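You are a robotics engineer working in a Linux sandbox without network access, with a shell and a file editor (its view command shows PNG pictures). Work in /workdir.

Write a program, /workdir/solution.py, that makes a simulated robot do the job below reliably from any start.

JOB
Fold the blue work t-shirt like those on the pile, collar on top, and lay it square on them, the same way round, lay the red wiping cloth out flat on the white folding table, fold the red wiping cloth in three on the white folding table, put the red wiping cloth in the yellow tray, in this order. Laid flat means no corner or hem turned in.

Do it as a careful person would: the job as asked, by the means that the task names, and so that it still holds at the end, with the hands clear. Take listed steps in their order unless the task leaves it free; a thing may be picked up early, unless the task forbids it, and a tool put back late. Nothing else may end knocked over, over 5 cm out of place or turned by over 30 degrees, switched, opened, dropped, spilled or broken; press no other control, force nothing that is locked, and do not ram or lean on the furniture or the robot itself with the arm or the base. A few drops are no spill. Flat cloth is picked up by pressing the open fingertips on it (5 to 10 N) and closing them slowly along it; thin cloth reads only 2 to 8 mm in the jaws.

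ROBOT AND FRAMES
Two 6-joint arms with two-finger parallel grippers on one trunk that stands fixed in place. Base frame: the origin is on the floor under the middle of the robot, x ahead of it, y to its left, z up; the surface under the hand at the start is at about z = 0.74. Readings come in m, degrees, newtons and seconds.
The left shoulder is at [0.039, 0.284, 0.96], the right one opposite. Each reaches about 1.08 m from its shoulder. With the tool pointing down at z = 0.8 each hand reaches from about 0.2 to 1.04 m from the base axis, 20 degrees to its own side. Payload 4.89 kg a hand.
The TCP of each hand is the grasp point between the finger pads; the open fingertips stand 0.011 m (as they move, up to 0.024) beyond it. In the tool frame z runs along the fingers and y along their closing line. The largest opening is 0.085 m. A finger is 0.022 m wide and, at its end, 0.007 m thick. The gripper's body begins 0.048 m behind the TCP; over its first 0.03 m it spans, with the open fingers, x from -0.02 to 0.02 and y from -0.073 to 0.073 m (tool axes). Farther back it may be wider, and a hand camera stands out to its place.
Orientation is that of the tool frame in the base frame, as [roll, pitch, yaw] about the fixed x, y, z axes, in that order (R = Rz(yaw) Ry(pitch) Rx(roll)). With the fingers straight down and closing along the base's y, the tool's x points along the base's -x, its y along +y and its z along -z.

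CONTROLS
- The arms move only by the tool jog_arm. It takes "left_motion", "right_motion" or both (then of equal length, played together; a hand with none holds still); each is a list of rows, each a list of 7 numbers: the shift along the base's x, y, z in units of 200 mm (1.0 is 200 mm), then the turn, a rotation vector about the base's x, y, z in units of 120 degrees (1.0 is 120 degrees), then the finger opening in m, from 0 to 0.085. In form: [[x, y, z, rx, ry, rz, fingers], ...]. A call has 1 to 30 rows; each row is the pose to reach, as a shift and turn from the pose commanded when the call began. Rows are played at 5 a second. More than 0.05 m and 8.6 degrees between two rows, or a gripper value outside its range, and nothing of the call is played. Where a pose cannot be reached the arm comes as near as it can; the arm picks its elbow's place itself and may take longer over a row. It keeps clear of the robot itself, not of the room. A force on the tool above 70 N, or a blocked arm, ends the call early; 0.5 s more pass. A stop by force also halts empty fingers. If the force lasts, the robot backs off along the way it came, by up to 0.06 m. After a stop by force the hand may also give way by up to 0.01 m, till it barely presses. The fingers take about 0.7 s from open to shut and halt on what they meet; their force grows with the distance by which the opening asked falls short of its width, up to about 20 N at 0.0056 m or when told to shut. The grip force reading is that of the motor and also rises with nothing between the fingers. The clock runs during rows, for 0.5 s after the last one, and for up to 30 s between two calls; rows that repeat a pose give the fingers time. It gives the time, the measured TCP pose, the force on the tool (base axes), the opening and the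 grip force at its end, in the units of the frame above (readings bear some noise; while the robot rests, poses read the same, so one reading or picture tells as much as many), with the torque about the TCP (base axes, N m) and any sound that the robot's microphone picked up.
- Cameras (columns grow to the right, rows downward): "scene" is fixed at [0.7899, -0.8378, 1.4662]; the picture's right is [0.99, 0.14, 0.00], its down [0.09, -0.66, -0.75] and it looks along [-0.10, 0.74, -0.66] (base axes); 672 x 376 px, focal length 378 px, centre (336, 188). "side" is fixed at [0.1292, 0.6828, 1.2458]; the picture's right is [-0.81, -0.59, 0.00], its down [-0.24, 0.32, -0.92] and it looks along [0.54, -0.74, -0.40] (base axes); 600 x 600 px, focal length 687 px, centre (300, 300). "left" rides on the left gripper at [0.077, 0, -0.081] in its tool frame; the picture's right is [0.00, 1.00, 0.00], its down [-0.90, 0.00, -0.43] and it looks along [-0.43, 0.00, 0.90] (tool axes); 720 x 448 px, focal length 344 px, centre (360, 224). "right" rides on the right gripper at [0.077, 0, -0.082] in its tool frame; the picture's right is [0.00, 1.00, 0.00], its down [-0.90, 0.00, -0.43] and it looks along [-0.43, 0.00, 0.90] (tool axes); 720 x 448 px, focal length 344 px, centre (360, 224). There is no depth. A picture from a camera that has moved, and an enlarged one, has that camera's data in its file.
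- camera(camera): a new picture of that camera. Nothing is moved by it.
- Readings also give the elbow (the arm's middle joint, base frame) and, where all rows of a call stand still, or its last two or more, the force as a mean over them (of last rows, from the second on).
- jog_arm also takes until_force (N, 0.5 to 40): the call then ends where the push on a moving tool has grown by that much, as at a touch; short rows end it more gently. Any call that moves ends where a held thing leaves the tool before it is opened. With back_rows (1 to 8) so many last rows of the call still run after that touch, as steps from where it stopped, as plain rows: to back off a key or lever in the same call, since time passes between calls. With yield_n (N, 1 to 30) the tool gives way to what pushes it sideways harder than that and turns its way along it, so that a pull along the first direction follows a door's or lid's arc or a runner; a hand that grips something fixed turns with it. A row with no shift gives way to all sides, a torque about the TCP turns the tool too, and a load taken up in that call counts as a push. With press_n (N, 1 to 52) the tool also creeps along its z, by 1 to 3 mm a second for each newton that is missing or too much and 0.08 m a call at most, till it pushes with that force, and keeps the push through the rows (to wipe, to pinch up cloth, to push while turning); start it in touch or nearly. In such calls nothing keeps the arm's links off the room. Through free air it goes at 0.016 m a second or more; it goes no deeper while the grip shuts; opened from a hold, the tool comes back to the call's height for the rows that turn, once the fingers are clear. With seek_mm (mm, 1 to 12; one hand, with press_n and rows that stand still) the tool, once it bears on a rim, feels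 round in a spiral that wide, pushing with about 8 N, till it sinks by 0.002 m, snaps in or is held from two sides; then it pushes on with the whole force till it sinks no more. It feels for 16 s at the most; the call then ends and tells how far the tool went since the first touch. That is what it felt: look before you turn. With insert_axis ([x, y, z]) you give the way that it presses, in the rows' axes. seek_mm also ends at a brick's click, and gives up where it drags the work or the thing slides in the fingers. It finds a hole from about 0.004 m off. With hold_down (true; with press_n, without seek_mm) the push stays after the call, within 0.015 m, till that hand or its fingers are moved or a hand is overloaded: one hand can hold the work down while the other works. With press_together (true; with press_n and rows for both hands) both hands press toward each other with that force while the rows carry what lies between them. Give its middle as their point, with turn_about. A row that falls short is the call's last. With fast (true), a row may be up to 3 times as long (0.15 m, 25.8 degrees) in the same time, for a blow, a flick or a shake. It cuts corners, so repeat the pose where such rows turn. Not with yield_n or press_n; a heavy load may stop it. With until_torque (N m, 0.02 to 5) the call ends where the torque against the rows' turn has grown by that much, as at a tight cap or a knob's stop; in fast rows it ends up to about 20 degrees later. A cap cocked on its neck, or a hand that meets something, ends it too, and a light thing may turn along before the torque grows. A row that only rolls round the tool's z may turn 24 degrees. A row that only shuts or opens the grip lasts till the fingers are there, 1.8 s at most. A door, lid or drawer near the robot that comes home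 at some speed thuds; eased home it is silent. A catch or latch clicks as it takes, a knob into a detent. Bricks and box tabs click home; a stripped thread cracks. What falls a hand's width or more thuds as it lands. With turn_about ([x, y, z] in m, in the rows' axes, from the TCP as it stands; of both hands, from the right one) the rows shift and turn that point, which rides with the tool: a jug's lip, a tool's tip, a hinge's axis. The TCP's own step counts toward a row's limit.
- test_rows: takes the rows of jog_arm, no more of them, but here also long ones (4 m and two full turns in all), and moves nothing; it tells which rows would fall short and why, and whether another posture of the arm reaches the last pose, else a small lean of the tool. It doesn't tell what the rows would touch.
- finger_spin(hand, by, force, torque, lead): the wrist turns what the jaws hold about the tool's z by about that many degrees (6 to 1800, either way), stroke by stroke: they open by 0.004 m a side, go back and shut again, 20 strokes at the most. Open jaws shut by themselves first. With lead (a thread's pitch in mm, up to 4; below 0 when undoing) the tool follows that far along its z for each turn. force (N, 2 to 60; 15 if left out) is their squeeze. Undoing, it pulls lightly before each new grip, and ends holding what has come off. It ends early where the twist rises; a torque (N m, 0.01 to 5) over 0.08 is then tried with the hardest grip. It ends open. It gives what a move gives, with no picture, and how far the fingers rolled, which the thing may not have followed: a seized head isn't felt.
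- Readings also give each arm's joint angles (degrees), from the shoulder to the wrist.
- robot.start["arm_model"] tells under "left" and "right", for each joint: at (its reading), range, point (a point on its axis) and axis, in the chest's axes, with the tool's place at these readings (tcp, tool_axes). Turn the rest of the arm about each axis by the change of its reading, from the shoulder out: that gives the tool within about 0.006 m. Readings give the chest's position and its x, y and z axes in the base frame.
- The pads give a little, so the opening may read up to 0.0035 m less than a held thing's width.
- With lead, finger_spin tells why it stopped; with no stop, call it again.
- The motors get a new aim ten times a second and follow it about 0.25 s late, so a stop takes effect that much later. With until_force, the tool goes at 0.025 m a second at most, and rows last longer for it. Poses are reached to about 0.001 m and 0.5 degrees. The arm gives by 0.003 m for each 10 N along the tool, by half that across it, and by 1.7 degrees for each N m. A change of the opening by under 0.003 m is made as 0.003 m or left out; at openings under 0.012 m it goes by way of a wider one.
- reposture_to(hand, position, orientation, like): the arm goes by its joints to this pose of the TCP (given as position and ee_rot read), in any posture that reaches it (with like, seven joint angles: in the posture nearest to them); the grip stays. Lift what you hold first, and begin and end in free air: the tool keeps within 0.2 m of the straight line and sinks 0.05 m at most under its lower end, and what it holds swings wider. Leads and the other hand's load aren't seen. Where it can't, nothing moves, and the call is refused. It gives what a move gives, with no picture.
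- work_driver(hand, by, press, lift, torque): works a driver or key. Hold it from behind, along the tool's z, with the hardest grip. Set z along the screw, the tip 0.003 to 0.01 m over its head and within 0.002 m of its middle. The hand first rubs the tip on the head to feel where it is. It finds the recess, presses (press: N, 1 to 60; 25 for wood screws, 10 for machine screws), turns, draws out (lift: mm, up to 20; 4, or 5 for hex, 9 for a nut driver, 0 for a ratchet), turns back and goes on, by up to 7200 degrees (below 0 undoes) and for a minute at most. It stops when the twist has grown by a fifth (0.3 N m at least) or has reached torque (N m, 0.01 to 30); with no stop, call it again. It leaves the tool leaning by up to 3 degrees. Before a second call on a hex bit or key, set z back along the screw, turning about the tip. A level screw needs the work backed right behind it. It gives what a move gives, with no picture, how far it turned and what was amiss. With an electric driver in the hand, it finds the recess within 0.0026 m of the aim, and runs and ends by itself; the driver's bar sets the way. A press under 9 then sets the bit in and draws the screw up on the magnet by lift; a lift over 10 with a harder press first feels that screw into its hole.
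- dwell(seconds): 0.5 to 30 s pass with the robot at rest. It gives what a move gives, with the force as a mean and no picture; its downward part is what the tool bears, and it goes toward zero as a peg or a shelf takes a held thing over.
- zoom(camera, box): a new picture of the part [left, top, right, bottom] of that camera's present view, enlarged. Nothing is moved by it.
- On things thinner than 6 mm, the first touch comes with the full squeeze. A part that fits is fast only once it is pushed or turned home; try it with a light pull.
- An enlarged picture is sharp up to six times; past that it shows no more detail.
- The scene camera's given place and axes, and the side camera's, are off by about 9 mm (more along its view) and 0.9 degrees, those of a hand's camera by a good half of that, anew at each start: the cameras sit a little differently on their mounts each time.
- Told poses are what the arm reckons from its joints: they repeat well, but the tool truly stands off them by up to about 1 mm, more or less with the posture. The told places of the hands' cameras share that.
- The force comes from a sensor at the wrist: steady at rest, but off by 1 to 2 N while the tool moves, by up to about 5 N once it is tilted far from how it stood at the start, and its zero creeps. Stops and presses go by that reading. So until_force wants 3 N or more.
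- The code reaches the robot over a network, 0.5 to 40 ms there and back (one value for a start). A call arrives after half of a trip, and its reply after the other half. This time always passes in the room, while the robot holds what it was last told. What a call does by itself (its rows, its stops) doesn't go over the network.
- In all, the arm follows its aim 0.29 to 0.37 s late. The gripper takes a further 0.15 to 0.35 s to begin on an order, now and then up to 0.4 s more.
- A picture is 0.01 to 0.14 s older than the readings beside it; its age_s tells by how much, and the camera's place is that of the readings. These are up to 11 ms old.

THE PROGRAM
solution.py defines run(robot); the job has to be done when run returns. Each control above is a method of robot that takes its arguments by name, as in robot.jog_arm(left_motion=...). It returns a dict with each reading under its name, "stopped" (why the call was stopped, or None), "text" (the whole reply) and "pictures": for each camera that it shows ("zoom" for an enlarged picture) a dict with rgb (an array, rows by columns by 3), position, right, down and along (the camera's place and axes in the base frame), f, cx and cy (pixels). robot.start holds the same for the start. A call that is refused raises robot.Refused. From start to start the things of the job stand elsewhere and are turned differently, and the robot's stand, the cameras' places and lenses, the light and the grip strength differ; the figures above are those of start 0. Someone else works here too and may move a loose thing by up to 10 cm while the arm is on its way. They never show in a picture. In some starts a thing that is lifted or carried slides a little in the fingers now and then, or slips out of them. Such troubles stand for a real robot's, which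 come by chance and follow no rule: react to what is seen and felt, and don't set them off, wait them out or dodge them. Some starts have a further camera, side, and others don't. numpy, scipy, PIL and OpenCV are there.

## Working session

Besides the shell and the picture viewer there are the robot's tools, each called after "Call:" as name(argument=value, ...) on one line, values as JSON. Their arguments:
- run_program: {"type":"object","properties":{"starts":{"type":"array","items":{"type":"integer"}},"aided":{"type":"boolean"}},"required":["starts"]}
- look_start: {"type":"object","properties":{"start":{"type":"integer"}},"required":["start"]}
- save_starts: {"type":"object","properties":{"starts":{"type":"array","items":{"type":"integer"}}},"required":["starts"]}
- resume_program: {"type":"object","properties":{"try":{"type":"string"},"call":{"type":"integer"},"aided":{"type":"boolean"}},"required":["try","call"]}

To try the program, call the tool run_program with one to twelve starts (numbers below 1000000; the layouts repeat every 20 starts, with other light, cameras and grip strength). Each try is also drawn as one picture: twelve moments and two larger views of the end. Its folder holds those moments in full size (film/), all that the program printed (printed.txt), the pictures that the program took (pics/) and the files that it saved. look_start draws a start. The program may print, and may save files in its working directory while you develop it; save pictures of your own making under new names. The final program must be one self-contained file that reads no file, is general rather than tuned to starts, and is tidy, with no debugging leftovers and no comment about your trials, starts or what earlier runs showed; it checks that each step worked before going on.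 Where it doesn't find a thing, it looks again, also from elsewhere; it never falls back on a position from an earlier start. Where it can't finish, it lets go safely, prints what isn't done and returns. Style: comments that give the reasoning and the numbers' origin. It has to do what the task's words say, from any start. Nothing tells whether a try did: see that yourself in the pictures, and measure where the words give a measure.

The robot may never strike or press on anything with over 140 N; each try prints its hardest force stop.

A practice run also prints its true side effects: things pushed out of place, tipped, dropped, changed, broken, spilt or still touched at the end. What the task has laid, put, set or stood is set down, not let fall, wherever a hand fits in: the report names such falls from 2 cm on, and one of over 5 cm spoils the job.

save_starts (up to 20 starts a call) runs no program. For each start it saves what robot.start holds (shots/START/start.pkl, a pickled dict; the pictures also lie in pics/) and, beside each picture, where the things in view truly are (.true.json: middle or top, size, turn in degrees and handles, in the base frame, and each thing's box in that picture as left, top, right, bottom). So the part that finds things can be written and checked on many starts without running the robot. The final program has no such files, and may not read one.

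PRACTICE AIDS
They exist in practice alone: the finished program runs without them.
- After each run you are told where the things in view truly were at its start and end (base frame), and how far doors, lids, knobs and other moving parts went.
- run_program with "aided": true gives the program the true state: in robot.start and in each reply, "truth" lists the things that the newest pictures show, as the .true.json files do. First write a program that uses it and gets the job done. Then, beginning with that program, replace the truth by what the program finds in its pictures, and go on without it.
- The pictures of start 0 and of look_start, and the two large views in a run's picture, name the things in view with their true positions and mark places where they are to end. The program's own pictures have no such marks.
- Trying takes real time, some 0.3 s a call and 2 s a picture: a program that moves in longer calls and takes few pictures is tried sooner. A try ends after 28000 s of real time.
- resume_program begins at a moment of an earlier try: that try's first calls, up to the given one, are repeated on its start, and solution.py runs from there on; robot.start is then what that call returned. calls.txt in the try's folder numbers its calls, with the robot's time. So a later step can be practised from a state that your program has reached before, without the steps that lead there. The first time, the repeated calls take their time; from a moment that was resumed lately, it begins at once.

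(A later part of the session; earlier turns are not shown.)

```bash
cd /workdir; cat dev/src/d_cloth.py
```

```text
# ---------------------------------------------------------------------------- the wiping cloth

# A pointed place on an outline, `run` along it: `inward` halves its angle, `doubt` is 0 for a clean right angle.
Corner = namedtuple("Corner", "point run inward doubt")
Cloth = namedtuple("Cloth", "mask box girth corners shade")


def outline_of(eyes, view, colour, height):
    """The outline of the picture's largest patch of this colour, as points 1 mm apart on the table."""
    contours, _ = cv2.findContours(view.colour[colour].astype(np.uint8), cv2.RETR_EXTERNAL, cv2.CHAIN_APPROX_NONE)
    if not contours:
        return None
    pixels = ndimage.gaussian_filter1d(max(contours, key=cv2.contourArea)[:, 0].astype(float), 1, axis=0, mode="wrap")
    points = view.points(np.r_[pixels, pixels[:1]], height, eyes.error[view.hand])[:, :2]
    run = np.r_[0, np.cumsum(np.linalg.norm(np.diff(points, axis=0), axis=1))]
    return np.column_stack([np.interp(np.arange(0, run[-1], 0.001), run, column) for column in points.T])


def corners_of(outline):
    """The outline's pointed places, those most like a corner of the cloth first.

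    A corner has two straight sides at a right angle; where a fold sticks out, it is rounded.
    The sides are tried close to the point and, for a corner whose very tip is turned in, farther off.
    """
    corners = []
    for near, far in ((4, 26), (22, 60)):   # mm along the outline
        reach = (near + far) // 2
        sharp = (bearing((np.roll(outline, reach, axis=0) - outline).T)
                 - bearing((np.roll(outline, -reach, axis=0) - outline).T)) % 360
        for k in np.flatnonzero((sharp == ndimage.minimum_filter1d(sharp, 31, mode="wrap")) & (sharp < 135)):
            middles, directions, bend = [], [], 0
            for way in (1, -1):
                side = outline[(k + way * np.arange(near, far)) % len(outline)]
                middles.append(side.mean(axis=0))
                _, spread, axes = np.linalg.svd(side - middles[-1])
                directions.append(axes[0] * np.sign(axes[0] @ (side[-1] - side[0])))
                bend += spread[1] / np.sqrt(len(side))
            angle = (bearing(directions[1]) - bearing(directions[0])) % 360
            apex = middles[0] + directions[0] * np.linalg.lstsq(np.transpose(directions), middles[1] - middles[0])[0][0]
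            missing = np.linalg.norm(apex - outline[k])
            # Straight sides stray by about 0.3 mm in the picture, those of a fold by 1 mm and more.
            doubt = bend / 0.0005 + abs(angle - 90) / 12 + max(missing - 0.003, 0) / 0.008
            corners.append(Corner(outline[k], k / 1000, heading(bearing(directions[0]) + angle / 2), doubt))
    corners.sort(key=lambda corner: corner.doubt)
    return [corner for k, corner in enumerate(corners)
            if all(np.linalg.norm(corner.point - better.point) > 0.025 for better in corners[:k])]


def hem_toward(corner, point):
    """Which hem of the corner runs toward the point, 1 left or -1 right of `inward`, and by how many degrees it misses."""
    off = wrapped(bearing(point - corner.point) - bearing(corner.inward))
    return np.sign(off), abs(abs(off) - 45)


def best_hem(cloth, near):
    """The two corners, the left one first, that a hem most likely joins; None if there are none.

    A fold along a hem looks like a hem, so long ones are preferred, and those `near` where a true one was laid.
    """
    pairs = []
    for left, right in combinations(sorted(cloth.corners, key=lambda corner: -corner.point[1]), 2):
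        (way, miss), (back, miss_back) = hem_toward(left, right.point), hem_toward(right, left.point)
        length, run = np.linalg.norm(left.point - right.point), abs(left.run - right.run)
        detour = min(run, cloth.girth - run) / length - 1
        doubt = left.doubt + right.doubt + (miss + miss_back) / 15 + detour / 0.15
        if way != back and length > 0.18 and doubt < 10:
            away = np.linalg.norm((left.point + right.point) / 2 - near)
            pairs.append((doubt + away / 0.06 - length / 0.04, (left, right), doubt))
    note('pairs', *['%.1f/%.1f' % (p[2], p[0]) for p in pairs])  # DEV
    return min(pairs, key=lambda pair: pair[0])[1] if pairs else None


def darkest_side(light, mask, box):
    """How bright the table is right beside the box's most shaded side, against 2.5 cm farther out."""
    out = ndimage.distance_transform_edt(~mask) * CELL
    u, v = box.frame.local(MAP)
    u, v = u / box.length, v / box.width
    sides = [(along > 0.25) & (abs(across) < 0.42) for along, across in ((u, v), (-u, v), (v, u), (-v, u))]
    return min(light[side & (abs(out - 0.005) < 0.0019)].mean() / (light[side & (abs(out - 0.025) < 0.005)].mean() + 1e-6)
               for side in sides)


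def look_at_cloth(eyes, near):
    """The wiping cloth, seen whole from above."""
    for _ in range(4):
        view, = eyes.look(right=eyes.toward("right", near, 0.54))
        mask, seen = eyes.chart([view], "red", 0.003)
        mask = patches(mask, 0.003)[0]
        box = fit_box(mask, 0, 45)
        if eyes.arms.holds("left") or seen[grown(mask, 0.006)].all():
            outline = outline_of(eyes, view, "red", 0.003)
            tray = grown(opened(eyes.chart([view], "yellow", 0.02)[0], 0.01), 0.035)
            corners = [corner for corner in corners_of(outline) if not tray[cell_of(corner.point)]]
            shade = darkest_side(eyes.project(view, [view.light], 0.003)[0], mask, box)
            note('cloth', box.frame.origin, 'area %.4f' % area(mask), 'box', box.frame.yaw, box.length, box.width, 'fill', area(mask) / box.length / box.width, 'shade', shade, 'corners', *['%.1f' % c.doubt for c in corners[:5]], say=True)  # DEV
            return Cloth(mask, box, len(outline) / 1000, corners, shade)
        near = box.frame.origin
    raise Unfinished("the wiping cloth can't be seen")


NIP = 0.06


def rest(hand, spot):
    """A pose beside the work at `spot`, out of the other hand's way and view."""
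    side = 1 if hand == "left" else -1
    return Pose(at([0.5, spot[1] + 0.34 * side], 0.25), tool(-45 * side), OPEN)


def corner_grip(corner, hem, lean=15):
    """The pose that pinches a corner across one of its hems: 1 is the hem to the left of `inward`."""
    along = Frame(corner.point, bearing(corner.inward) + 45 * hem)
    return touching(at(along.place(P['side'], -hem * (NIP / 2 + P['in'])), 0.007), tool(along.yaw, lean), NIP)


def from_above(hand, grip):
    """The way down to a grip."""
    return [grip._replace(tip=grip.tip - 0.15 * grip.turn.apply(UP)), grip._replace(tip=grip.tip + 0.03 * UP)]


def let_go(arms, hands):
    arms.move(**{hand: [Pose(gap=NIP)] * 4 + [Pose(arms.tip(hand) + 0.02 * UP), Pose(arms.tip(hand) + 0.1 * UP)]
                 for hand in hands})


def draw_out(arms, eyes, corner, spot, hang):
    """Draws the cloth out by one corner, so that a second one trails beside it, and takes that too."""
    grip = corner_grip(corner, 1, 0)
    arms.move(left=from_above("left", grip), right=rest("right", np.minimum(spot, corner.point)))
    if not arms.pinch(left=grip):
        raise Interrupted("the pinch is empty")
    goal = spot + [0, 0.14]
    if hang:
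        way = [Pose(grip.tip + 0.15 * UP), Pose(at(goal - [0, 0.36], 0.3), tool(-45)), Pose(at(goal - [0, 0.08], 0.04))]
    else:
        way = [Pose(grip.tip + np.r_[-0.03 * corner.inward, 0.04]), Pose(at(goal - [0, 0.02], 0.04), tool(-45))]
    arms.move(left=way + [Pose(at(goal, 0.04), tool(0, 0, -25) * tool().inv() * tool(-45))])
    cloth = look_at_cloth(eyes, goal - [0, 0.2])
    others = [other for other in cloth.corners if np.linalg.norm(other.point - goal) > 0.13]
    # The cloth trails as a fan. The two next corners lie on its sides, the opposite one inside it.
    fan = [bearing(goal - other.point) for other in others]
    second = others[np.argmin([other.doubt + min(ray - min(fan), max(fan) - ray) / 3 for other, ray in zip(others, fan)])]
    body = hem_toward(second, goal)[0]
    grip = corner_grip(second, body)
    arms.move(right=from_above("right", grip))
    if not arms.pinch(right=grip):
        raise Interrupted("the pinch is empty")
    return body, tool(-90 if body < 0 else 0)


def take_hem(arms, left, right):
    body = hem_toward(right, left.point)[0]
    grips = {"left": corner_grip(left, -body), "right": corner_grip(right, body)}
    arms.move(**{hand: from_above(hand, grip) for hand, grip in grips.items()})
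    if not arms.pinch(**grips):
        raise Interrupted("the pinch is empty")
    return body, tool(-90, 15)


def lay_out(arms, spot, body, left_turn):
    """Lifts the cloth by the two corners held, stretches the hem between them and lays it out round `spot`."""
    apart = np.linalg.norm((arms.tip("left") - arms.tip("right"))[:2])
    turns = {"left": left_turn, "right": tool(90, 15)}

    def station(ahead, up, apart):
        # High up and far out, the hands reach only if they point forward.
        forward = Rotation.from_euler("y", -80 * up * (body > 0), degrees=True)
        return {hand: Pose(at(spot + [body * ahead, side * apart / 2], up), forward * turns[hand])
                for hand, side in zip(HANDS, (1, -1))}

    def follow(*stations, **options):
        arms.move(**{hand: [poses[hand] for poses in stations] for hand in HANDS}, **options)

    follow({hand: Pose(arms.tip(hand) + 0.1 * UP) for hand in HANDS}, station(0.17, 0.31, apart))
    follow(station(0.17, 0.31, 0.5), feel=dict(until_force=P['stretch']))
    apart = arms.tip("left")[1] - arms.tip("right")[1] - 0.008
    note('apart', apart, 'body', body, say=True)  # DEV
    follow(station(0.17, 0.3, apart), station(0.15, 0.23, apart), station(-0.13, 0.04, apart), station(-0.16, 0.035, apart),
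           station(-0.16 + P['back'], P['low'], apart), step=0.04)
    let_go(arms, HANDS)
    arms.move(left=rest("left", spot))
    return spot + [0.08 * body, 0]


def smooth_out(arms, left, right, spot):
    """Slides the cloth along by fingertips laid on one hem, which draws out what is turned under behind."""
    body = hem_toward(right, left.point)[0]
    hem = Frame((left.point + right.point) / 2, bearing(left.point - right.point) - 90)
    half = np.linalg.norm(left.point - right.point) / 2 - 0.055
    grips = {hand: touching(at(hem.place(0.02 * body, side * half), 0.006), tool(hem.yaw), 0.07)
             for hand, side in zip(HANDS, (1, -1))}
    arms.move(**{hand: from_above(hand, grip) for hand, grip in grips.items()})
    arms.move(step=0.025, **grips)
    arms.move(feel=dict(press_n=4), **{hand: [Pose()] * 2 for hand in HANDS})
    arms.move(step=0.02, feel=dict(press_n=4), **{hand: Pose(arms.tip(hand) - np.r_[0.1 * body * hem.u, 0]) for hand in HANDS})
    arms.move(**{hand: [Pose(arms.tip(hand) + 0.02 * UP), Pose(arms.tip(hand) + 0.1 * UP)] for hand in HANDS})
    arms.move(left=rest("left", spot))


def is_square(cloth):
    """Whether the cloth fills its rectangle, with a clean corner in each of the four."""
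    box = cloth.box
    ends = [box.frame.place(u * box.length / 2, v * box.width / 2) for u in (1, -1) for v in (1, -1)]
    return area(cloth.mask) > 0.955 * box.length * box.width and all(
        any(corner.doubt < 2.2 and np.linalg.norm(corner.point - end) < 0.015 for corner in cloth.corners) for end in ends)


def flatten_cloth(arms, eyes, near, spot):
    free, smoothed, before = near, True, 0
    for attempt in range(P.get('tries', 4)):
        cloth = look_at_cloth(eyes, near)
        if is_square(cloth) and cloth.shade > 0.87:
            return cloth
        pair = best_hem(cloth, free)
        near = spot
        if pair and not smoothed and area(cloth.mask) > 0.88 * cloth.box.length * cloth.box.width:
            note('smooth', say=True)  # DEV
            smooth_out(arms, *pair, spot)
            smoothed = True
        else:
            hold = take_hem(arms, *pair) if pair else draw_out(arms, eyes, cloth.corners[0], spot, attempt > 0 or P['hang'])
            free, smoothed = lay_out(arms, spot, *hold), False
            near = spot - [0.04 * hold[0], 0]
    raise Unfinished("the wiping cloth doesn't lie flat")


def fold_across(arms, box, line, way, spot):
    """Pinches the cloth at both sides on the line u = `line` and takes the hands through the (u, height) of `way`."""
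    frame, half = box.frame, box.width / 2 - P['inset']
    grips = {hand: touching(at(frame.place(line, side * half), 0.008), tool(frame.yaw - 90 * side), NIP)
             for hand, side in zip(HANDS, (1, -1))}
    arms.move(**{hand: from_above(hand, grip) for hand, grip in grips.items()})
    if not arms.pinch(**grips):
        raise Interrupted("the pinch is empty")
    arms.move(step=0.03, **{hand: [Pose(at(frame.place(u, side * (half + 0.002)), up)) for u, up in way]
                            for hand, side in zip(HANDS, (1, -1))})
    arms.move(**{hand: [Pose(gap=0.04)] * 3 + [Pose(arms.tip(hand) + 0.02 * UP), Pose(arms.tip(hand) + 0.1 * UP)] for hand in HANDS})
    arms.move(left=rest("left", spot))


def fold_in_three(arms, eyes, cloth, spot):
    box = cloth.box
    third = (box.length + 2 * FRINGE) / 3
    if P['fold'] == 'z':
        line = third / 2 + 0.005
        pivot = -third / 2 + 0.03
        fold_across(arms, box, line, [(pivot + 0.06, 0.04), (pivot, 0.075), (pivot - 0.055, 0.05), (pivot - 0.073, 0.015)], spot)
    for side in (1, -1) if P['fold'] != 'z' else ():
        edge = side * (box.length / 2 + FRINGE)
        if P['fold'] == 'tuck':
            line = edge - side * (third - 0.005)
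            way = [(0.02, 0.03), (0.075, 0.09), (0.025, 0.04), (0, 0.018), (-0.015, 0.015)]
        else:
            line = edge - side * 0.028
            way = [(0.02, 0.03), (0.06, 0.06), (0.11, 0.055), (0.135, 0.035), (0.13, 0.02)]
        fold_across(arms, box, line, [(line - side * inward, up) for inward, up in way], spot)
        cloth = look_at_cloth(eyes, cloth.box.frame.origin)
        box = fit_box(cloth.mask)
    return look_at_cloth(eyes, cloth.box.frame.origin) if P['fold'] == 'z' else cloth


def look_at_tray(eyes, near):
    """The tray's rim as a rectangle whose length points ahead or to the left."""
    for _ in range(4):
        view, = eyes.look(right=eyes.toward("right", near, 0.54))
        mask, seen = eyes.chart([view], "yellow", 0.03)
        found = patches(opened(ndimage.binary_fill_holes(mask), 0.015), 0.01)
        box = fit_box(found[0], 45, 90)
        if seen[grown(found[0], 0.005)].all():
            if box.length < box.width:
                box = Box(Frame(box.frame.origin, (box.frame.yaw + 135) % 180 - 45), box.width, box.length)
            note('tray', box.frame.origin, box.frame.yaw, box.length, box.width, say=True)  # DEV
            return box
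        near = box.frame.origin
    raise Unfinished("the tray can't be seen")


def put_in_tray(arms, strip, tray):
    """Lifts the folded cloth by its right end and lays it along the tray, the free end first."""
    end = strip.frame.place(0, -strip.width / 2 - FRINGE + 0.03)
    grip = touching(at(end, 0.012), tool(strip.frame.yaw), NIP)
    arms.move(right=[Pose(grip.tip + 0.15 * UP, grip.turn, NIP), grip._replace(tip=grip.tip + 0.03 * UP)])
    if not arms.pinch(right=grip):
        raise Interrupted("the pinch is empty")
    drop = strip.width - 0.05

    def station(u, up):
        # Far out, the hand reaches only if it points away from its shoulder.
        place = tray.frame.place(u, 0)
        out = place - SHOULDERS["right"]
        tilt = np.clip(250 * (np.linalg.norm(out) + 0.5 * up - 0.88), 0, 60)
        return Pose(at(place, up), Rotation.from_rotvec(tilt * np.r_[heading(bearing(out) - 90), 0], degrees=True) * tool(tray.frame.yaw - 90))

    arms.move(step=0.04, right=[Pose(at(end, 0.04)), Pose(at(end + 0.7 * drop * strip.frame.v, drop + 0.02)), Pose(at(end + 0.5 * drop * strip.frame.v, drop + 0.08)),
                                station(drop / 2 + 0.02, drop + 0.08), Pose(), Pose()])
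    arms.robot.camera(camera='scene')  # DEV
    arms.move(step=0.03, right=[station(drop / 2 + 0.015, drop), station(drop / 2 - 0.02, drop - 0.04), station(-drop / 2 + 0.03, 0.045),
                                station(-drop / 2 + 0.005, 0.035), station(-drop / 2 + 0.01, 0.018)])
    arms.move(right=[Pose(gap=0.045)] * 3 + [Pose(arms.tip("right") + 0.02 * UP), Pose(arms.tip("right") + 0.1 * UP)])
```

```bash
cd /workdir; cat dev/src/z_dev.py; echo ------; cat dev/build.py; echo ------; cat dev/e2.py; echo ------; cat dev/e3.py; echo -----; cat dev/lib.py; echo ----; cat dev/mont.py; echo ---; cat dev/t_corn.py; echo ---; cat dev/packs.py
```

```text
import time as _time
_T = [_time.time()]
def note(*a, say=False):
    s = ' '.join(np.array2string(np.asarray(x), precision=3, suppress_small=True) if isinstance(x, (np.ndarray, float)) else str(x) for x in a)
    with open('log.txt', 'a') as f:
        print(s, file=f)
    if say:
        print(s)
def trace(arms, part, feel):
    r = arms.reading; t = _time.time()
    extra = r['text'].split('chest axes')[1].split('\n', 1)[1:]
    note('%5.1f real %3.0f rows %2d' % (r['clock'], t - _T[0], len(next(iter(part.values()))) - 1),
         *['%s %s err %.3f F %s gap %.4f' % (h[0], arms.tip(h).round(3), np.linalg.norm(arms.tip(h) - p[-1].tip), r[h + '_wrist_force'], r[h + '_finger_gap']) for h, p in part.items()],
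         feel or '', r['stopped'] or '', extra or '')
    _T[0] = t
P = dict(spread=0.085, half=0.135)
_last = {}
def tell(reply):
    for t in reply.get('truth') or []:
        if t['name'] in ('blue work t-shirt', 'red wiping cloth') or 'folded' in t['name'] or t['name'] == 'yellow tray':
            k = t['name'] + (str(t['centre'][2] > 0.76) if 'folded' in t['name'] else '')
            s = ' '.join('%s %s' % (n, t[n]) for n in ('centre', 'yaw', 'own_corners', 'corners', 'neck', 'top_z', 'lies_open') if n in t)
            if _last.get(k) != s:
                _last[k] = s; note('   TRUTH', t['name'][:9], s)
def variant():
    import os
    for k in range(100):
        try: os.mkdir('/workdir/dev/var/%d' % k); return k
        except FileExistsError: pass
def load_errors(eyes, run=None):
    import glob, os
    start = os.getcwd().split('_')[-1]
    for d in sorted(glob.glob('/workdir/runs/*_%s' % start), reverse=True):
        try:
            e = eval([l for l in open(d + '/log.txt') if l.startswith('errors')][-1][7:])
            eyes.error = {h: np.array(x) for h, x in e.items()}; return
        except Exception: pass
    print('no calibration')
def shove(arms):
    t = [t for t in arms.robot.start['truth'] if t['name'] == 'blue work t-shirt'][0]['centre']
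    tx, ty = t[0] - 0.013, t[1] + 0.002
    g = touching(at((tx, ty), 0.006), tool(-45), 0.06)
    arms.move(left=from_above('left', g), right=RIGHT_REST); arms.pinch(left=g)
    x = min(tx + 0.2, 0.82)
    arms.move(left=[Pose(at((tx, ty + 0.1), 0.42), tool(0, 30)), Pose(at((x, ty + 0.4), 0.42), tool(0, 40)), Pose(at((x, ty + 0.4), 0.1), tool(0, 10)), Pose(gap=OPEN), Pose(), Pose(), Pose(at((0.55, ty + 0.3), 0.25), tool())])
    return tx, ty
def guarded(f):
    def run(robot):
        arms = Arms(robot); eyes = Eyes(arms)
        try: f(arms, eyes)
        except Exception as e:
            import traceback; print(' | '.join('%s:%d' % (x.name, x.lineno) for x in traceback.extract_tb(e.__traceback__)[1:]), repr(e))
        note('errors', repr({h: list(map(float, e.round(5))) for h, e in eyes.error.items()}))
    return run
------
import glob,sys,re
src=''.join(open(f).read() for f in sorted(glob.glob('/workdir/dev/src/[a-y]_*.py')))
if len(sys.argv)>1 and sys.argv[1]=='final':
    src=''.join(l for l in src.splitlines(True) if not l.rstrip().endswith('# DEV'))
    open('/workdir/solution.py','w').write(src)
else:
    src+=open('/workdir/dev/src/z_dev.py').read()
    open('/workdir/dev/sol.py','w').write(src)
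    if len(sys.argv)>1:
        open('/workdir/solution.py','w').write(src+(open(sys.argv[1]).read() if sys.argv[1]!='dev' else ''))
------
def cloth_trial(arms, eyes, spot, near):
    P['stretch']=4
    arms.move(left=[Pose(arms.tip('left')+0.02*UP),LEFT_REST])
    c = look_at_cloth(eyes, near)
    good=[k for k in c.corners if k.doubt<2.2]
    if len(good)<2:
        k=c.corners[0]; d=k.point-c.middle
        pull_cloth(arms,k,k.point+0.15*np.array([0,1.]))
        c = look_at_cloth(eyes, c.middle+[0,0.1])
    for _ in range(2):
        pairs=[(a.doubt+b.doubt,i,j) for i,a in enumerate(c.corners) for j,b in enumerate(c.corners) if i<j and 0.12<np.linalg.norm(a.point-b.point)<0.34]
        _,i,j=min(pairs)
        spread_cloth(arms,(c.corners[i],c.corners[j]),spot)
        c = look_at_cloth(eyes, spot)
def run(robot):
    P.update([dict(spread=0.06,ll=15),dict(spread=0.056,ll=15),dict(spread=0.06,ll=25)][variant()%3]); print(P)
    arms = Arms(robot); eyes = Eyes(arms)
    try:
        fold_shirt(arms, eyes)
        note('SHIRT DONE')
        f=eyes.spot.frame
        cloth_trial(arms, eyes, f.place(-0.2,-0.06), f.place(-0.24,-0.36))
    except Exception:
        import traceback; print(traceback.format_exc()[-900:])
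    note('errors', repr({h: list(map(float, e.round(5))) for h, e in eyes.error.items()}))
------
@guarded
def run(arms, eyes):
    P.update(stretch=4, side=0.02, tries=6, hang=False, back=0.005, low=0.01, inset=0.04); P['in']=-0.003
    P.update([dict(fold='z'),dict(fold='tuck'),dict(fold='over')][variant()%3]); print(P['fold'])
    load_errors(eyes)
    tx,ty=shove(arms)
    spot = np.array([max(0.55,tx-0.115), np.clip(0,ty-0.15,ty+0.05)])
    cloth = flatten_cloth(arms, eyes, np.array([tx-0.12, ty-0.37]), spot)
    note('FLAT', arms.reading['clock'])
    cloth = fold_in_three(arms, eyes, cloth, spot)
    tray = look_at_tray(eyes, np.array([tx+0.16, ty-0.53]))
    put_in_tray(arms, fit_box(cloth.mask), tray)
    look_at_cloth(eyes, tray.frame.origin)
-----
import numpy as np, time, json
from scipy.spatial.transform import Rotation as Rot
HANDS=('left','right')
DOWN=Rot.from_euler('xyz',[180,0,180],degrees=True)
def tool(yaw=0.,lean=0.,roll=0.):
    """yaw: heading of the hand camera; lean>0: fingers point along that heading; roll>0: fingers point to its left"""
    return Rot.from_euler('z',yaw,degrees=True)*Rot.from_euler('x',roll,degrees=True)*Rot.from_euler('y',-lean,degrees=True)*DOWN
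def span(hand,p,R):
    """distance shoulder -> first wrist joint; the arm is straight at 0.817"""
    s=1 if hand=='left' else -1
    z=R.apply([0,0,1]); w=np.asarray(p)-0.242*z-np.array([0.06,0.42*s,0.96])
    r=np.hypot(w[0],w[1])
    if r<0.135: return 0.
    az=np.arctan2(w[1],w[0])+s*np.arcsin(0.134/r)
    u=np.array([np.cos(az),np.sin(az),0]); n=np.array([-u[1],u[0],0])
    a=np.cross(z,n); a/=np.linalg.norm(a)
    w1=w-0.1*a
    return np.hypot(w1@u,w1[2])*np.sign(w1@u)
def tip(g):
    return np.interp(g,[0,0.02,0.05,0.07,0.085],[0.0245,0.0238,0.0205,0.016,0.011])
class Bot:
    def __init__(s,robot):
        s.robot=robot; s.r=robot.start; s.t0=time.time()
        s.g={h:(0.0 if robot.start[h+'_gripper_force']>10 else min(0.085,robot.start[h+'_finger_gap'])) for h in HANDS}
        s.truth={}; s.note(robot.start); s.log=open('log.txt','w')
    def note(s,r):
        for t in r.get('truth',[]) or []:
            s.truth[t['name']+(('_top' if t['centre'][2]>0.76 else '_low') if 'folded' in t['name'] else '')]=t
    def pile(s): return [(t['centre'],t['yaw']) for k,t in s.truth.items() if 'folded' in k]
    def p(s,h): return np.array(s.r[h+'_position'])
    def R(s,h): return Rot.from_euler('xyz',s.r[h+'_ee_rot'],degrees=True)
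    def cam(s,c):
        r=s.robot.camera(camera=c); s.note(r); return r['pictures'][c]
    def move(s,left=None,right=None,step=0.048,rows=None,**kw):
        """each hand: list of waypoints (p,R,g), None keeps; same count for both"""
        ways={h:(w if isinstance(w,list) else [w]) for h,w in (('left',left),('right',right)) if w is not None}
        cur={h:(s.p(h),s.R(h),s.g[h]) for h in ways}; path={h:[] for h in ways}
        for i in range(len(next(iter(ways.values())))):
            nxt={h:tuple(c if v is None else v for v,c in zip(tuple(ways[h][i])+(None,)*3,cur[h])) for h in ways}
            n=1
            for h in ways:
                n=max(n,int(np.ceil(np.linalg.norm(np.asarray(nxt[h][0])-cur[h][0])/step)),int(np.ceil(np.degrees((nxt[h][1]*cur[h][1].inv()).magnitude())/8.3)))
            n=max(n,rows or 1)
            for h in ways:
                (p0,R0,g0),(p1,R1,g1)=cur[h],nxt[h]; rv=(R1*R0.inv()).as_rotvec()
                path[h]+=[(p0+(np.asarray(p1)-p0)*k/n,Rot.from_rotvec(rv*k/n)*R0,g0+(g1-g0)*k/n) for k in range(1,n+1)]
                cur[h]=(np.asarray(p1,float),R1,g1)
        N=len(path[h]); ref={h:(s.p(h),s.R(h)) for h in ways}
        for a in range(0,N,30):
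            args={h+'_motion':[[*map(float,(p-ref[h][0])/0.2),*map(float,(R*ref[h][1].inv()).as_rotvec(degrees=True)/120),float(np.clip(g,0,0.085))] for p,R,g in path[h][a:a+30]] for h in ways}
            t=time.time(); s.r=s.robot.jog_arm(**args,**kw); r=s.r
            for h in ways:
                p,R,g=path[h][min(a+30,N)-1]; ref[h]=(p,R); s.g[h]=g
            print('%5.1f real %4.0f rows %2d'%(r['clock'],time.time()-t,len(args[h+'_motion'])),*['%s %s err %.3f F %s gap %.4f'%(h[0],r[h+'_position'],np.linalg.norm(s.p(h)-ref[h][0]),r[h+'_wrist_force'],r[h+'_finger_gap']) for h in ways],kw or '',r['text'].split('chest axes')[1].split('\n',1)[1:],file=s.log,flush=True)
            if r['stopped']: break
        return s.r
def tcp_for(q,R,g,gap=0.0):
    """TCP at which the fingertips' lowest edge is `gap` above the point q"""
    z=R.apply([0,0,1]); x=R.apply([1,0,0])
    p=np.asarray(q,float)-tip(g)*z
    p[2]+=0.011*abs(x[2])+gap
    return p
def pinch(b,force=7,rows=6,**spots):
    """spots: hand=(point on the cloth, R, opening)"""
    b.move(**{h:[(tcp_for(q,R,g,0.05),R,g),(tcp_for(q,R,g,0.004),R,g)] for h,(q,R,g) in spots.items()})
    return b.move(**{h:[(None,None,g)]*2+[(None,None,g*(1-k/rows)) for k in range(1,rows+1)] for h,(q,R,g) in spots.items()},press_n=force,insert_axis=[0,0,-1])
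def links(hand,p,R):
    s=1 if hand=='left' else -1
    B=np.array([0.06,0.42*s,0.96]); p=np.asarray(p,float)
    z=R.apply([0,0,1]); w=p-0.242*z-B
    r=np.hypot(w[0],w[1])
    if r<0.135: return None
    az=np.arctan2(w[1],w[0])+s*np.arcsin(0.134/r)
    u=np.array([np.cos(az),np.sin(az),0]); n=np.array([-u[1],u[0],0]); ins=-s*n
    a=np.cross(z,n); a/=np.linalg.norm(a)
    w1=w-0.1*a; X,H=w1@u,w1[2]; d=np.hypot(X,H)
    if d>0.8165 or d<0.12: return None
    al=np.arctan2(H,X)+np.arccos((0.425**2+d*d-0.392**2)/(2*0.425*d))
    e=B+0.425*(np.cos(al)*u+np.sin(al)*np.array([0,0,1.])); W1=B+w1; W2=B+w
    cam=p+R.apply([0.085,0,-0.09])
    return dict(base=(B-[0,0,0.16],B,0.07),sh=(B,B+0.15*ins,0.06),up=(B+0.138*ins,e+0.138*ins,0.055),el=(e+0.15*ins,e,0.06),fore=(e+0.007*ins,W1-0.127*ins,0.045),
      w1=(W1-0.135*ins,W1,0.042),w2=(W1,W2+0.01*a,0.042),w3=(W2-0.01*z,p-0.07*z,0.042),fing=(p-0.07*z,p,0.03),cam=(cam,cam+1e-4,0.025))
def segd(a,b,c,d):
    t=np.linspace(0,1,25)[:,None]; P=a+(b-a)*t; v=d-c
    k=np.clip((P-c)@v/(v@v),0,1)[:,None]
    return np.linalg.norm(P-c-k*v,axis=1).min()
def clear(pl,Rl,pr,Rr):
    A=links('left',pl,Rl); B=links('right',pr,Rr)
    if A is None or B is None: return (-1,'reach',A is None,B is None)
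    return min((round(float(segd(a[0],a[1],b[0],b[1])-a[2]-b[2]),3),i,j) for i,a in A.items() for j,b in B.items())

def at(q,R,g=None):
    """waypoint with the shut fingertips at q"""
    return (np.asarray(q,float)-0.0245*R.apply([0,0,1]),R,g)
def tipof(b,h): return b.p(h)+0.0245*b.R(h).apply([0,0,1])
def side_path(F,N,s,lf,ln):
    V=np.array; out=[]
    #      far: in, up, roll      near: in, up, roll
    for fi,fu,fr,ni,nu,nr in [(0.02,0.04,-10,0.015,0.03,20),(0.08,0.10,-25,0.06,0.07,45),(0.21,0.23,-30,0.14,0.15,45),(0.08,0.10,-30,0.07,0.075,45 if s<0 else 25),(0.02,0.02,-10 if s<0 else -25,0.02,0.02,25 if s<0 else 0)]:
        f=F+V([0,-s*fi,fu]); n=N+V([0,-s*ni,nu])
        D=np.linalg.norm(F-N)+0.004; dx=np.sqrt(D*D-(f[1]-n[1])**2-(f[2]-n[2])**2)-(F[0]-N[0])
        f[0]+=dx/2; n[0]-=dx/2
        out.append((at(f,tool(0,lf,fr)),at(n,tool(0,ln,nr))))
    return out
def pinch(b,mode='axis',force=7,rows=4,**spots):
    if mode=='pos':
        b.move(**{h:[(tcp_for(q,R,g,0.003),R,g)] for h,(q,R,g) in spots.items()},step=0.025)
        return b.move(**{h:[(tcp_for(q,R,g*f,-0.0035),R,g*f) for f in (1,1,0.8,0.6,0.4,0.2,0,0,0)] for h,(q,R,g) in spots.items()})
    b.move(**{h:[(tcp_for(q,R,g,0.002),R,g)] for h,(q,R,g) in spots.items()},step=0.025)
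    kw=dict(insert_axis=[0,0,-1]) if mode=='axis' else {}
    return b.move(**{h:[(None,None,g)]*2+[(None,None,g*(1-k/rows)) for k in range(1,rows+1)] for h,(q,R,g) in spots.items()},press_n=force,**kw)
def release(b,hands,g=0.035,away=(0,0,0.08)):
    b.move(**{h:[(None,None,g)]*1+[(b.p(h)+[0,0,0.005],None,g),(b.p(h)+np.array(away),None,g)] for h in hands})
def variant():
    import os
    for k in range(100):
        try: os.mkdir('/workdir/dev/var/%d'%k); print('variant',k); return k
        except FileExistsError: pass
----
import sys,cv2,numpy as np,glob,os
def mont(files,out,cols=3,w=640,gain=True):
    ims=[]
    for f in files:
        im=cv2.imread(f); 
        if gain:
            im=(255*(im/255.)**0.75).astype(np.uint8)
        im=cv2.resize(im,(w,int(im.shape[0]*w/im.shape[1])),interpolation=cv2.INTER_AREA)
        lab=os.path.basename(f)[:-4]
        if len(set(os.path.dirname(x) for x in files))>1: lab=f.split('/')[1][:14]+' '+lab
        cv2.putText(im,lab,(4,16),0,0.5,(0,255,255),1); ims.append(im)
    rows=[]
    for i in range(0,len(ims),cols):
        r=ims[i:i+cols]; h=max(x.shape[0] for x in r)
        r=[np.pad(x,((0,h-x.shape[0]),(0,0),(0,0))) for x in r]
        while len(r)<cols and len(ims)>cols: r.append(r[0]*0)
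        rows.append(np.hstack(r))
    cv2.imwrite(out,np.vstack(rows))
if __name__=='__main__':
    mont(sys.argv[3:],'/workdir/dev/m.png',int(sys.argv[1]),int(sys.argv[2]))
---
import sys,glob; sys.path.insert(0,'/workdir/dev')
from oview import *
import sol
class E: pass
def show(f,res=0.0009,half=0.2):
    p=load(f); h=f[:-4].split('_')[-1]; v=sol.View(h,p); e=E(); e.error={k:np.array(x) for k,x in errs(f).items()}
    o=sol.outline_of(e,v,'red',0.003); c=(o.max(0)+o.min(0))/2
    im=crop(f,c[0],c[1],0.743,half,res)
    px=lambda q:(int(round((half-(q[1]-c[1]))/res)),int(round((half-(q[0]-c[0]))/res)))
    for i,k in enumerate(sol.corners_of(o)):
        cv2.line(im,px(k.point),px(k.point+0.03*k.inward),(0,255,0),1)
        q=px(k.point-0.012*k.inward)
        cv2.putText(im,'%.1f'%k.doubt,(max(0,q[0]-10),q[1]+4),0,0.38,(120,0,0),1)
    cs=sol.corners_of(o); sol.note=lambda *a,**k:print(f[-30:],*a)
    pr=sol.best_hem(sol.Cloth(None,None,len(o)/1000,cs,1),c)
    if pr: cv2.line(im,px(pr[0].point),px(pr[1].point),(255,255,0),1)
    return im
if __name__=='__main__':
    sheet([show(f,float(sys.argv[2]),float(sys.argv[3])) for f in sys.argv[4:]],int(sys.argv[1]))
---
import sys,glob,re; sys.path.insert(0,'/workdir/dev')
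from oview import *
ims=[];b2=[]
for d in sys.argv[1:]:
    L=open(d+'/log.txt').read()
    m=re.findall(r'before \[ *([-\d.]+) +([-\d.]+) *\] ([-\d.]+)',L)
    if not m: continue
    b=list(map(float,m[-1])); fs=sorted(glob.glob(d+'/pics/*left.png'))
    best=None
    for f in fs:
        p=load(f)
        if np.hypot(*(p['position'][:2]-b[:2]))<0.006: best=f
    ims.append(crop(best,b[0]+0.003,b[1],0.79,0.22,0.0009,(0.366,0.286,b[2]),0.19))
sheet(ims,min(len(ims),5))
```

```bash
cd /workdir; ls runs/021_start14 runs/021_start14/pics; cat dev/oview.py; grep -n "FLAT" -A60 runs/021_start14/log.txt | cut -c1-260
```

```text
runs/021_start14:
calls.txt
film
film.png
log.txt
pics
printed.txt
solution.py

runs/021_start14/pics:
000_left.json
000_left.png
000_right.json
000_right.png
000_scene.json
000_scene.png
000_side.json
000_side.png
009_right.json
009_right.png
024_right.json
024_right.png
037_right.json
037_right.png
048_right.json
048_right.png
058_right.json
058_right.png
069_right.json
069_right.png
071_right.json
071_right.png
078_scene.json
078_scene.png
083_right.json
083_right.png
"""oview.py z half res cols file:cx:cy ...   calibrated ortho crops"""
import sys,re,os; sys.path.insert(0,'/workdir/dev')
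from ortho import load
import numpy as np,cv2
from scipy.spatial.transform import Rotation
def errs(f):
    d=os.path.dirname(os.path.dirname(f))
    try: return eval([l for l in open(d+'/log.txt') if l.startswith('errors')][-1][7:])
    except Exception: return {'left':[0]*6,'right':[0]*6}
def crop(f,cx,cy,z,half,res,box=None,hy=None):
    p=load(f); e=np.array(errs(f).get(f[:-4].split('_')[-1],[0]*6))
    A=np.array([p['right'],p['down'],p['along']]); pos=p['position']+e[:3]@A; A=Rotation.from_rotvec(e[3:]).as_matrix()@A
    hy=hy or half
    X,Y=np.meshgrid(np.arange(cx+half,cx-half+1e-9,-res),np.arange(cy+hy,cy-hy+1e-9,-res),indexing='ij')
    D=(np.dstack([X,Y,np.full_like(X,z)])-pos)@A.T
    u=p['cx']-.5+p['f']*D[...,0]/D[...,2]; v=p['cy']-.5+p['f']*D[...,1]/D[...,2]
    im=cv2.remap(p['rgb'],u.astype('f4'),v.astype('f4'),cv2.INTER_CUBIC)[...,::-1]
    im=np.clip(im*(225/np.percentile(im,97)),0,255); im=(255*(im/255.)**0.85).astype(np.uint8).copy()
    if box:
        L,W,yaw=box; c,s=np.cos(np.radians(yaw)),np.sin(np.radians(yaw))
        pts=[((hy-(a*L/2*s+b*W/2*c))/res,(half-(a*L/2*c-b*W/2*s))/res) for a,b in((1,1),(1,-1),(-1,-1),(-1,1))]
        cv2.polylines(im,[np.round(pts).astype(np.int32)],True,(0,0,255),1)
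    cv2.putText(im,f.split('/')[-3]+' '+os.path.basename(f)[:-4],(3,14),0,0.45,(0,0,160),1)
    return im
def sheet(ims,cols):
    h=max(i.shape[0] for i in ims); w=max(i.shape[1] for i in ims)
    ims=[np.pad(i,((0,h-i.shape[0]),(0,w-i.shape[1]),(0,0))) for i in ims]
    while len(ims)%cols: ims.append(ims[0]*0)
    cv2.imwrite('/workdir/dev/m.png',np.vstack([np.hstack(ims[i:i+cols]) for i in range(0,len(ims),cols)]))
49:FLAT 89.
50- 92.4 real   4 rows 12 l [0.734 0.089 0.771] err 0.001 F [0.4, 0.0, 0.6] gap 0.0605 r [ 0.734 -0.095  0.772] err 0.001 F [0.2, 0.2, 0.1] gap 0.0601   
51- 93.5 real   2 rows  2 l [0.734 0.088 0.742] err 0.001 F [0.9, 0.1, 0.5] gap 0.0605 r [ 0.734 -0.095  0.742] err 0.001 F [0.6, 0.3, -0.4] gap 0.0601   
52-104.4 real  31 rows  3 l [0.735 0.088 0.741] err 0.001 F [0.0, -1.9, 6.5] gap 0.0020 r [ 0.735 -0.094  0.741] err 0.001 F [-0.3, -0.1, 7.9] gap 0.0029 {'press_n': 7, 'insert_axis': [0, 0, -1]}  
53-106.9 real  10 rows  9 l [0.603 0.091 0.758] err 0.002 F [0.7, -3.9, 1.8] gap 0.0020 r [ 0.603 -0.096  0.757] err 0.003 F [0.1, 3.2, 0.2] gap 0.0029   
54-109.5 real   6 rows  6 l [0.603 0.092 0.856] err 0.002 F [0.2, -0.1, 0.2] gap 0.0400 r [ 0.603 -0.097  0.856] err 0.001 F [0.2, -0.1, -0.2] gap 0.0396   
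55-111.6 real   1 rows  7 l [0.5   0.352 0.99 ] err 0.000 F [0.4, -0.2, -0.2] gap 0.0852   
56-114.1 real   2 rows  9 r [ 0.599 -0.012  1.167] err 0.001 F [-0.1, 0.0, 0.0] gap 0.0852   
57-   TRUTH red wipin centre [0.585, 0.003, 0.742] own_corners [[0.472, 0.128, 0.741], [0.488, -0.134, 0.741], [0.618, -0.122, 0.747], [0.621, 0.134, 0.757]] corners [[0.472, 0.128, 0.741], [0.488, -0.134, 0.741], [0.666, -0.126, 0.742], [0.654, 0.137, 0.741]]
58-cloth [0.569 0.001] area 0.0478 box 3.25 0.185 0.268 fill 0.964 shade 0.87290645 corners 0.4 1.0 1.0 1.1
59-117.1 real   3 rows 10 l [0.497 0.09  0.772] err 0.001 F [0.8, -0.2, 0.2] gap 0.0601 r [ 0.507 -0.097  0.772] err 0.001 F [0.1, 0.2, 0.0] gap 0.0601   
60-118.2 real   1 rows  2 l [0.496 0.092 0.742] err 0.001 F [0.6, -0.4, 0.7] gap 0.0601 r [ 0.507 -0.097  0.742] err 0.000 F [0.3, 0.1, 0.3] gap 0.0601   
61-129.1 real  27 rows  3 l [0.497 0.09  0.741] err 0.002 F [-0.2, -2.3, 6.9] gap 0.0016 r [ 0.508 -0.096  0.741] err 0.001 F [-1.5, 1.9, 7.1] gap 0.0032 {'press_n': 7, 'insert_axis': [0, 0, -1]}  
62-131.6 real   9 rows  9 l [0.626 0.1   0.759] err 0.001 F [0.8, -5.0, 1.2] gap 0.0016 r [ 0.636 -0.091  0.758] err 0.002 F [-0.1, 4.1, 0.2] gap 0.0029   
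63-135.0 real   7 rows  6 l [0.625 0.1   0.858] err 0.002 F [0.1, 0.1, 0.3] gap 0.0396 r [ 0.636 -0.092  0.857] err 0.002 F [-0.1, -0.1, -0.1] gap 0.0400   
64-137.2 real   2 rows  7 l [0.5   0.352 0.99 ] err 0.000 F [0.6, -0.4, 0.1] gap 0.0852   
65-139.7 real   4 rows  9 r [0.577 0.007 1.164] err 0.000 F [0.2, 0.0, 0.1] gap 0.0852   
66-   TRUTH red wipin centre [0.618, 0.012, 0.745] own_corners [[0.628, 0.139, 0.757], [0.621, -0.116, 0.756], [0.612, -0.108, 0.75], [0.627, 0.141, 0.746]] corners [[0.576, -0.119, 0.748], [0.649, -0.122, 0.741], [0.654, 0.144, 0.741], [0.589, 0.141, 0.757]] 
67-cloth [0.619 0.01 ] area 0.0189 box -3. 0.074 0.268 fill 0.953 shade 0.7689098 corners 0.6 0.8 0.8 2.4
68-142.9 real   4 rows 11 r [ 0.757 -0.375  1.184] err 0.001 F [-0.2, 0.3, -0.2] gap 0.0852   
69-tray [ 0.885 -0.42 ] -3.75 0.356 0.192
70-147.1 real   6 rows 13 r [ 0.614 -0.097  0.775] err 0.001 F [0.0, -0.2, -0.1] gap 0.0592   
71-148.2 real   2 rows  2 r [ 0.613 -0.097  0.746] err 0.000 F [0.1, 0.0, -0.3] gap 0.0592   
72-155.2 real  21 rows  3 r [ 0.614 -0.096  0.744] err 0.002 F [0.3, 1.4, 6.6] gap 0.0044 {'press_n': 7, 'insert_axis': [0, 0, -1]}  
73-161.3 real  20 rows 27 r [ 1.013 -0.429  1.035] err 0.004 F [0.6, 1.7, -1.1] gap 0.0036   
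74-165.1 real  13 rows 15 r [ 0.786 -0.413  0.758] err 0.000 F [0.0, 0.5, -0.1] gap 0.0036   
75-167.6 real   5 rows  6 r [ 0.786 -0.413  0.857] err 0.000 F [-0.4, 0.2, -0.1] gap 0.0449   
76-170.9 real   2 rows 13 r [ 0.76  -0.421  1.186] err 0.000 F [0.1, 0.1, -0.5] gap 0.0852   
77-   TRUTH red wipin centre [0.879, -0.397, 0.753] own_corners [[0.994, -0.453, 0.751], [0.744, -0.426, 0.763], [0.784, -0.406, 0.751], [0.989, -0.439, 0.745]] corners [[0.745, -0.443, 0.756], [0.987, -0.489, 0.747], [1.015, -0.367, 0.747], [0.758, -0.358, 0.
78-cloth [ 0.889 -0.397] area 0.0309 box -10.75 0.263 0.138 fill 0.852 shade 0.61500597 corners
79-errors {'left': [0.0047, 0.00105, -0.00373, 0.01523, 0.00262, 0.00296], 'right': [0.00061, -0.00787, -0.00629, 0.0078, 0.01566, -0.00238]}
```

```bash
cd /workdir; cat runs/021_start14/calls.txt | cut -c1-120 | tail -45; tail -22 runs/021_start9/log.txt | cut -c1-260; echo; tail -12 runs/021_start8/log.txt | cut -c1-260
```

```text
18 51.9 s jog_arm
19 53.0 s jog_arm
20 60.1 s jog_arm
21 62.8 s jog_arm
22 64.3 s jog_arm
23 67.8 s jog_arm
24 70.7 s jog_arm
25 72.8 s jog_arm
26 75.4 s jog_arm
27 75.4 s camera
28 78.5 s jog_arm
29 79.6 s jog_arm
30 80.8 s jog_arm
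31 82.5 s jog_arm
32 83.8 s jog_arm
33 86.3 s jog_arm
34 89.0 s jog_arm
35 89.1 s camera
36 92.4 s jog_arm
37 93.5 s jog_arm
38 104.4 s jog_arm
39 106.9 s jog_arm
40 109.5 s jog_arm
41 111.6 s jog_arm
42 114.1 s jog_arm
43 114.1 s camera
44 117.1 s jog_arm
45 118.2 s jog_arm
46 129.1 s jog_arm
47 131.6 s jog_arm
48 135.0 s jog_arm
49 137.2 s jog_arm
50 139.7 s jog_arm
51 139.8 s camera
52 142.9 s jog_arm
53 143.0 s camera
54 147.1 s jog_arm
55 148.2 s jog_arm
56 155.2 s jog_arm
57 161.3 s jog_arm
58 161.3 s camera
59 165.1 s jog_arm
60 167.6 s jog_arm
61 170.9 s jog_arm
62 170.9 s camera
   TRUTH blue work centre [0.76, 0.506, 0.776] own_corners [[0.653, 0.456, 0.751], [0.72, 0.409, 0.744], [0.782, 0.477, 0.755], [0.715, 0.627, 0.749]] corners [[0.557, 0.306, 0.752], [0.746, 0.309, 0.742], [0.93, 0.516, 0.748], [0.714, 0.633, 0.754]] neck [0.8
   TRUTH red wipin centre [0.433, -0.26, 0.756] own_corners [[0.372, -0.206, 0.741], [0.326, -0.296, 0.741], [0.564, -0.299, 0.741], [0.429, -0.152, 0.741]] corners [[0.326, -0.296, 0.741], [0.41, -0.338, 0.747], [0.564, -0.299, 0.741], [0.429, -0.152, 0.741]]
   TRUTH folded bl centre [0.394, 0.531, 0.769] yaw -89.0
   TRUTH folded bl centre [0.399, 0.538, 0.75] yaw -91.0
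cloth [ 0.435 -0.272] area 0.0248 box 39.25 0.192 0.191 fill 0.673 shade 0.70967764 corners 1.0 1.4 2.6 3.2 3.8
pairs 6.1/2.5
 26.5 real   6 rows 17 l [ 0.434 -0.19   0.775] err 0.001 F [-0.6, 0.8, 0.8] gap 0.0591 r [ 0.531 -0.281  0.774] err 0.001 F [0.8, 0.6, 1.0] gap 0.0603   
 27.6 real   3 rows  2 l [ 0.435 -0.19   0.743] err 0.001 F [-0.3, 0.6, 0.7] gap 0.0591 r [ 0.529 -0.281  0.743] err 0.001 F [0.7, -0.2, 1.4] gap 0.0603   
 34.6 real  31 rows  3 l [ 0.435 -0.19   0.742] err 0.001 F [-0.8, 2.1, 6.9] gap 0.0033 r [ 0.529 -0.281  0.748] err 0.004 F [-0.7, 0.7, 7.6] gap 0.0024 {'press_n': 7, 'insert_axis': [0, 0, -1]}  
 37.6 real  15 rows 11 l [0.38  0.066 1.047] err 0.003 F [-0.3, -0.4, 0.1] gap 0.0033 r [ 0.38  -0.065  1.048] err 0.002 F [0.1, 0.4, -0.1] gap 0.0024   
 39.9 real   8 rows  5 l [0.38  0.099 1.048] err 0.151 F [-0.4, -0.2, 0.0] gap 0.0027 r [ 0.38  -0.099  1.049] err 0.152 F [0.4, 0.3, 0.5] gap 0.0024 {'until_force': 4} stopped in row 2 (left hand): the force on the tool changed by as much as was asked; the co
apart 0.189 body -1.
 43.4 real  13 rows 14 l [0.705 0.094 0.75 ] err 0.001 F [0.2, -0.6, 0.4] gap 0.0027 r [ 0.705 -0.095  0.751] err 0.001 F [0.6, 0.4, 3.0] gap 0.0024   
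 46.3 real   7 rows  7 l [0.705 0.094 0.849] err 0.001 F [0.1, -0.2, -0.2] gap 0.0609 r [ 0.705 -0.095  0.85 ] err 0.002 F [0.5, 0.3, 0.1] gap 0.0597   
 48.6 real   2 rows  8 l [0.5   0.34  0.991] err 0.001 F [-0.1, 0.0, 0.5] gap 0.0852   
 51.1 real   2 rows  9 r [ 0.588 -0.002  1.166] err 0.001 F [0.7, -0.1, -0.4] gap 0.0852   
   TRUTH red wipin centre [0.613, -0.018, 0.744] own_corners [[0.461, 0.096, 0.741], [0.524, -0.144, 0.741], [0.732, -0.13, 0.741], [0.752, 0.105, 0.743]] corners [[0.461, 0.096, 0.741], [0.494, -0.133, 0.742], [0.732, -0.13, 0.741], [0.752, 0.105, 0.743]] top
cloth [ 0.614 -0.014] area 0.0610 box 3.25 0.286 0.242 fill 0.88 shade 0.8621381 corners 0.5 1.0 4.5 6.0
pairs 2.0/-2.4 6.5/5.2
smooth
 55.6 real   4 rows 19 l [0.675 0.107 0.898] err 0.135 F [-0.2, 0.7, 0.5] gap 0.0723 r [0.528 0.068 0.914] err 0.146 F [0.0, -0.2, 0.0] gap 0.0711   
errors {'left': [0.00125, -0.00187, -0.00634, 0.00117, -0.00051, 0.00413], 'right': [0.00268, -0.00293, 0.00484, 0.00098, 0.00377, -0.00794]}

pairs
 22.6 real   5 rows 17 l [ 0.484 -0.238  0.771] err 0.000 F [0.0, 0.6, 0.1] gap 0.0592 r [ 0.5   -0.544  0.991] err 0.001 F [0.4, 0.0, 0.2] gap 0.0852   
 23.6 real   2 rows  2 l [ 0.485 -0.237  0.741] err 0.001 F [-0.6, 0.7, -0.1] gap 0.0592   
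 30.6 real  19 rows  3 l [ 0.485 -0.238  0.741] err 0.001 F [-0.5, -0.3, 7.4] gap 0.0028 {'press_n': 7, 'insert_axis': [0, 0, -1]}  
 34.1 real  13 rows 14 l [0.549 0.141 0.777] err 0.003 F [1.4, -0.6, -0.5] gap 0.0028   
 37.5 real  11 rows 14 r [ 0.59  -0.031  1.16 ] err 0.001 F [-0.3, 0.1, 0.3] gap 0.0852   
   TRUTH red wipin centre [0.548, 0.067, 0.759] own_corners [[0.416, 0.089, 0.741], [0.459, -0.068, 0.742], [0.696, 0.086, 0.741], [0.544, 0.155, 0.757]] corners [[0.416, 0.089, 0.741], [0.459, -0.068, 0.742], [0.696, 0.086, 0.741], [0.606, 0.146, 0.768]] top_
cloth [0.545 0.056] area 0.0390 box 32.75 0.272 0.186 fill 0.77 shade 0.8850459 corners 0.5 0.8 1.0 3.6
 40.5 real  10 rows 11 r [0.452 0.07  0.773] err 0.000 F [0.4, -0.1, 0.3] gap 0.0608   
 41.6 real   3 rows  2 r [0.452 0.07  0.744] err 0.000 F [0.7, -0.9, 0.1] gap 0.0608   
 43.6 real   8 rows  3 r [0.452 0.071 0.745] err 0.002 F [1.0, -1.3, 6.3] gap 0.0004 {'press_n': 7, 'insert_axis': [0, 0, -1]}  
errors {'left': [0.00071, -0.00108, -0.00641, 0.00289, 0.00044, 0.00272], 'right': [-0.00273, -0.0057, -0.00884, -0.00749, 0.00844, -0.00198]}
```

```bash
cd /workdir; python3 dev/mont.py 3 560 runs/021_start14/pics/048_right.png runs/021_start14/pics/058_right.png runs/021_start14/pics/069_right.png runs/021_start14/pics/071_right.png runs/021_start14/pics/078_scene.png runs/021_start14/pics/083_right.png
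```

```text
(no output)
```

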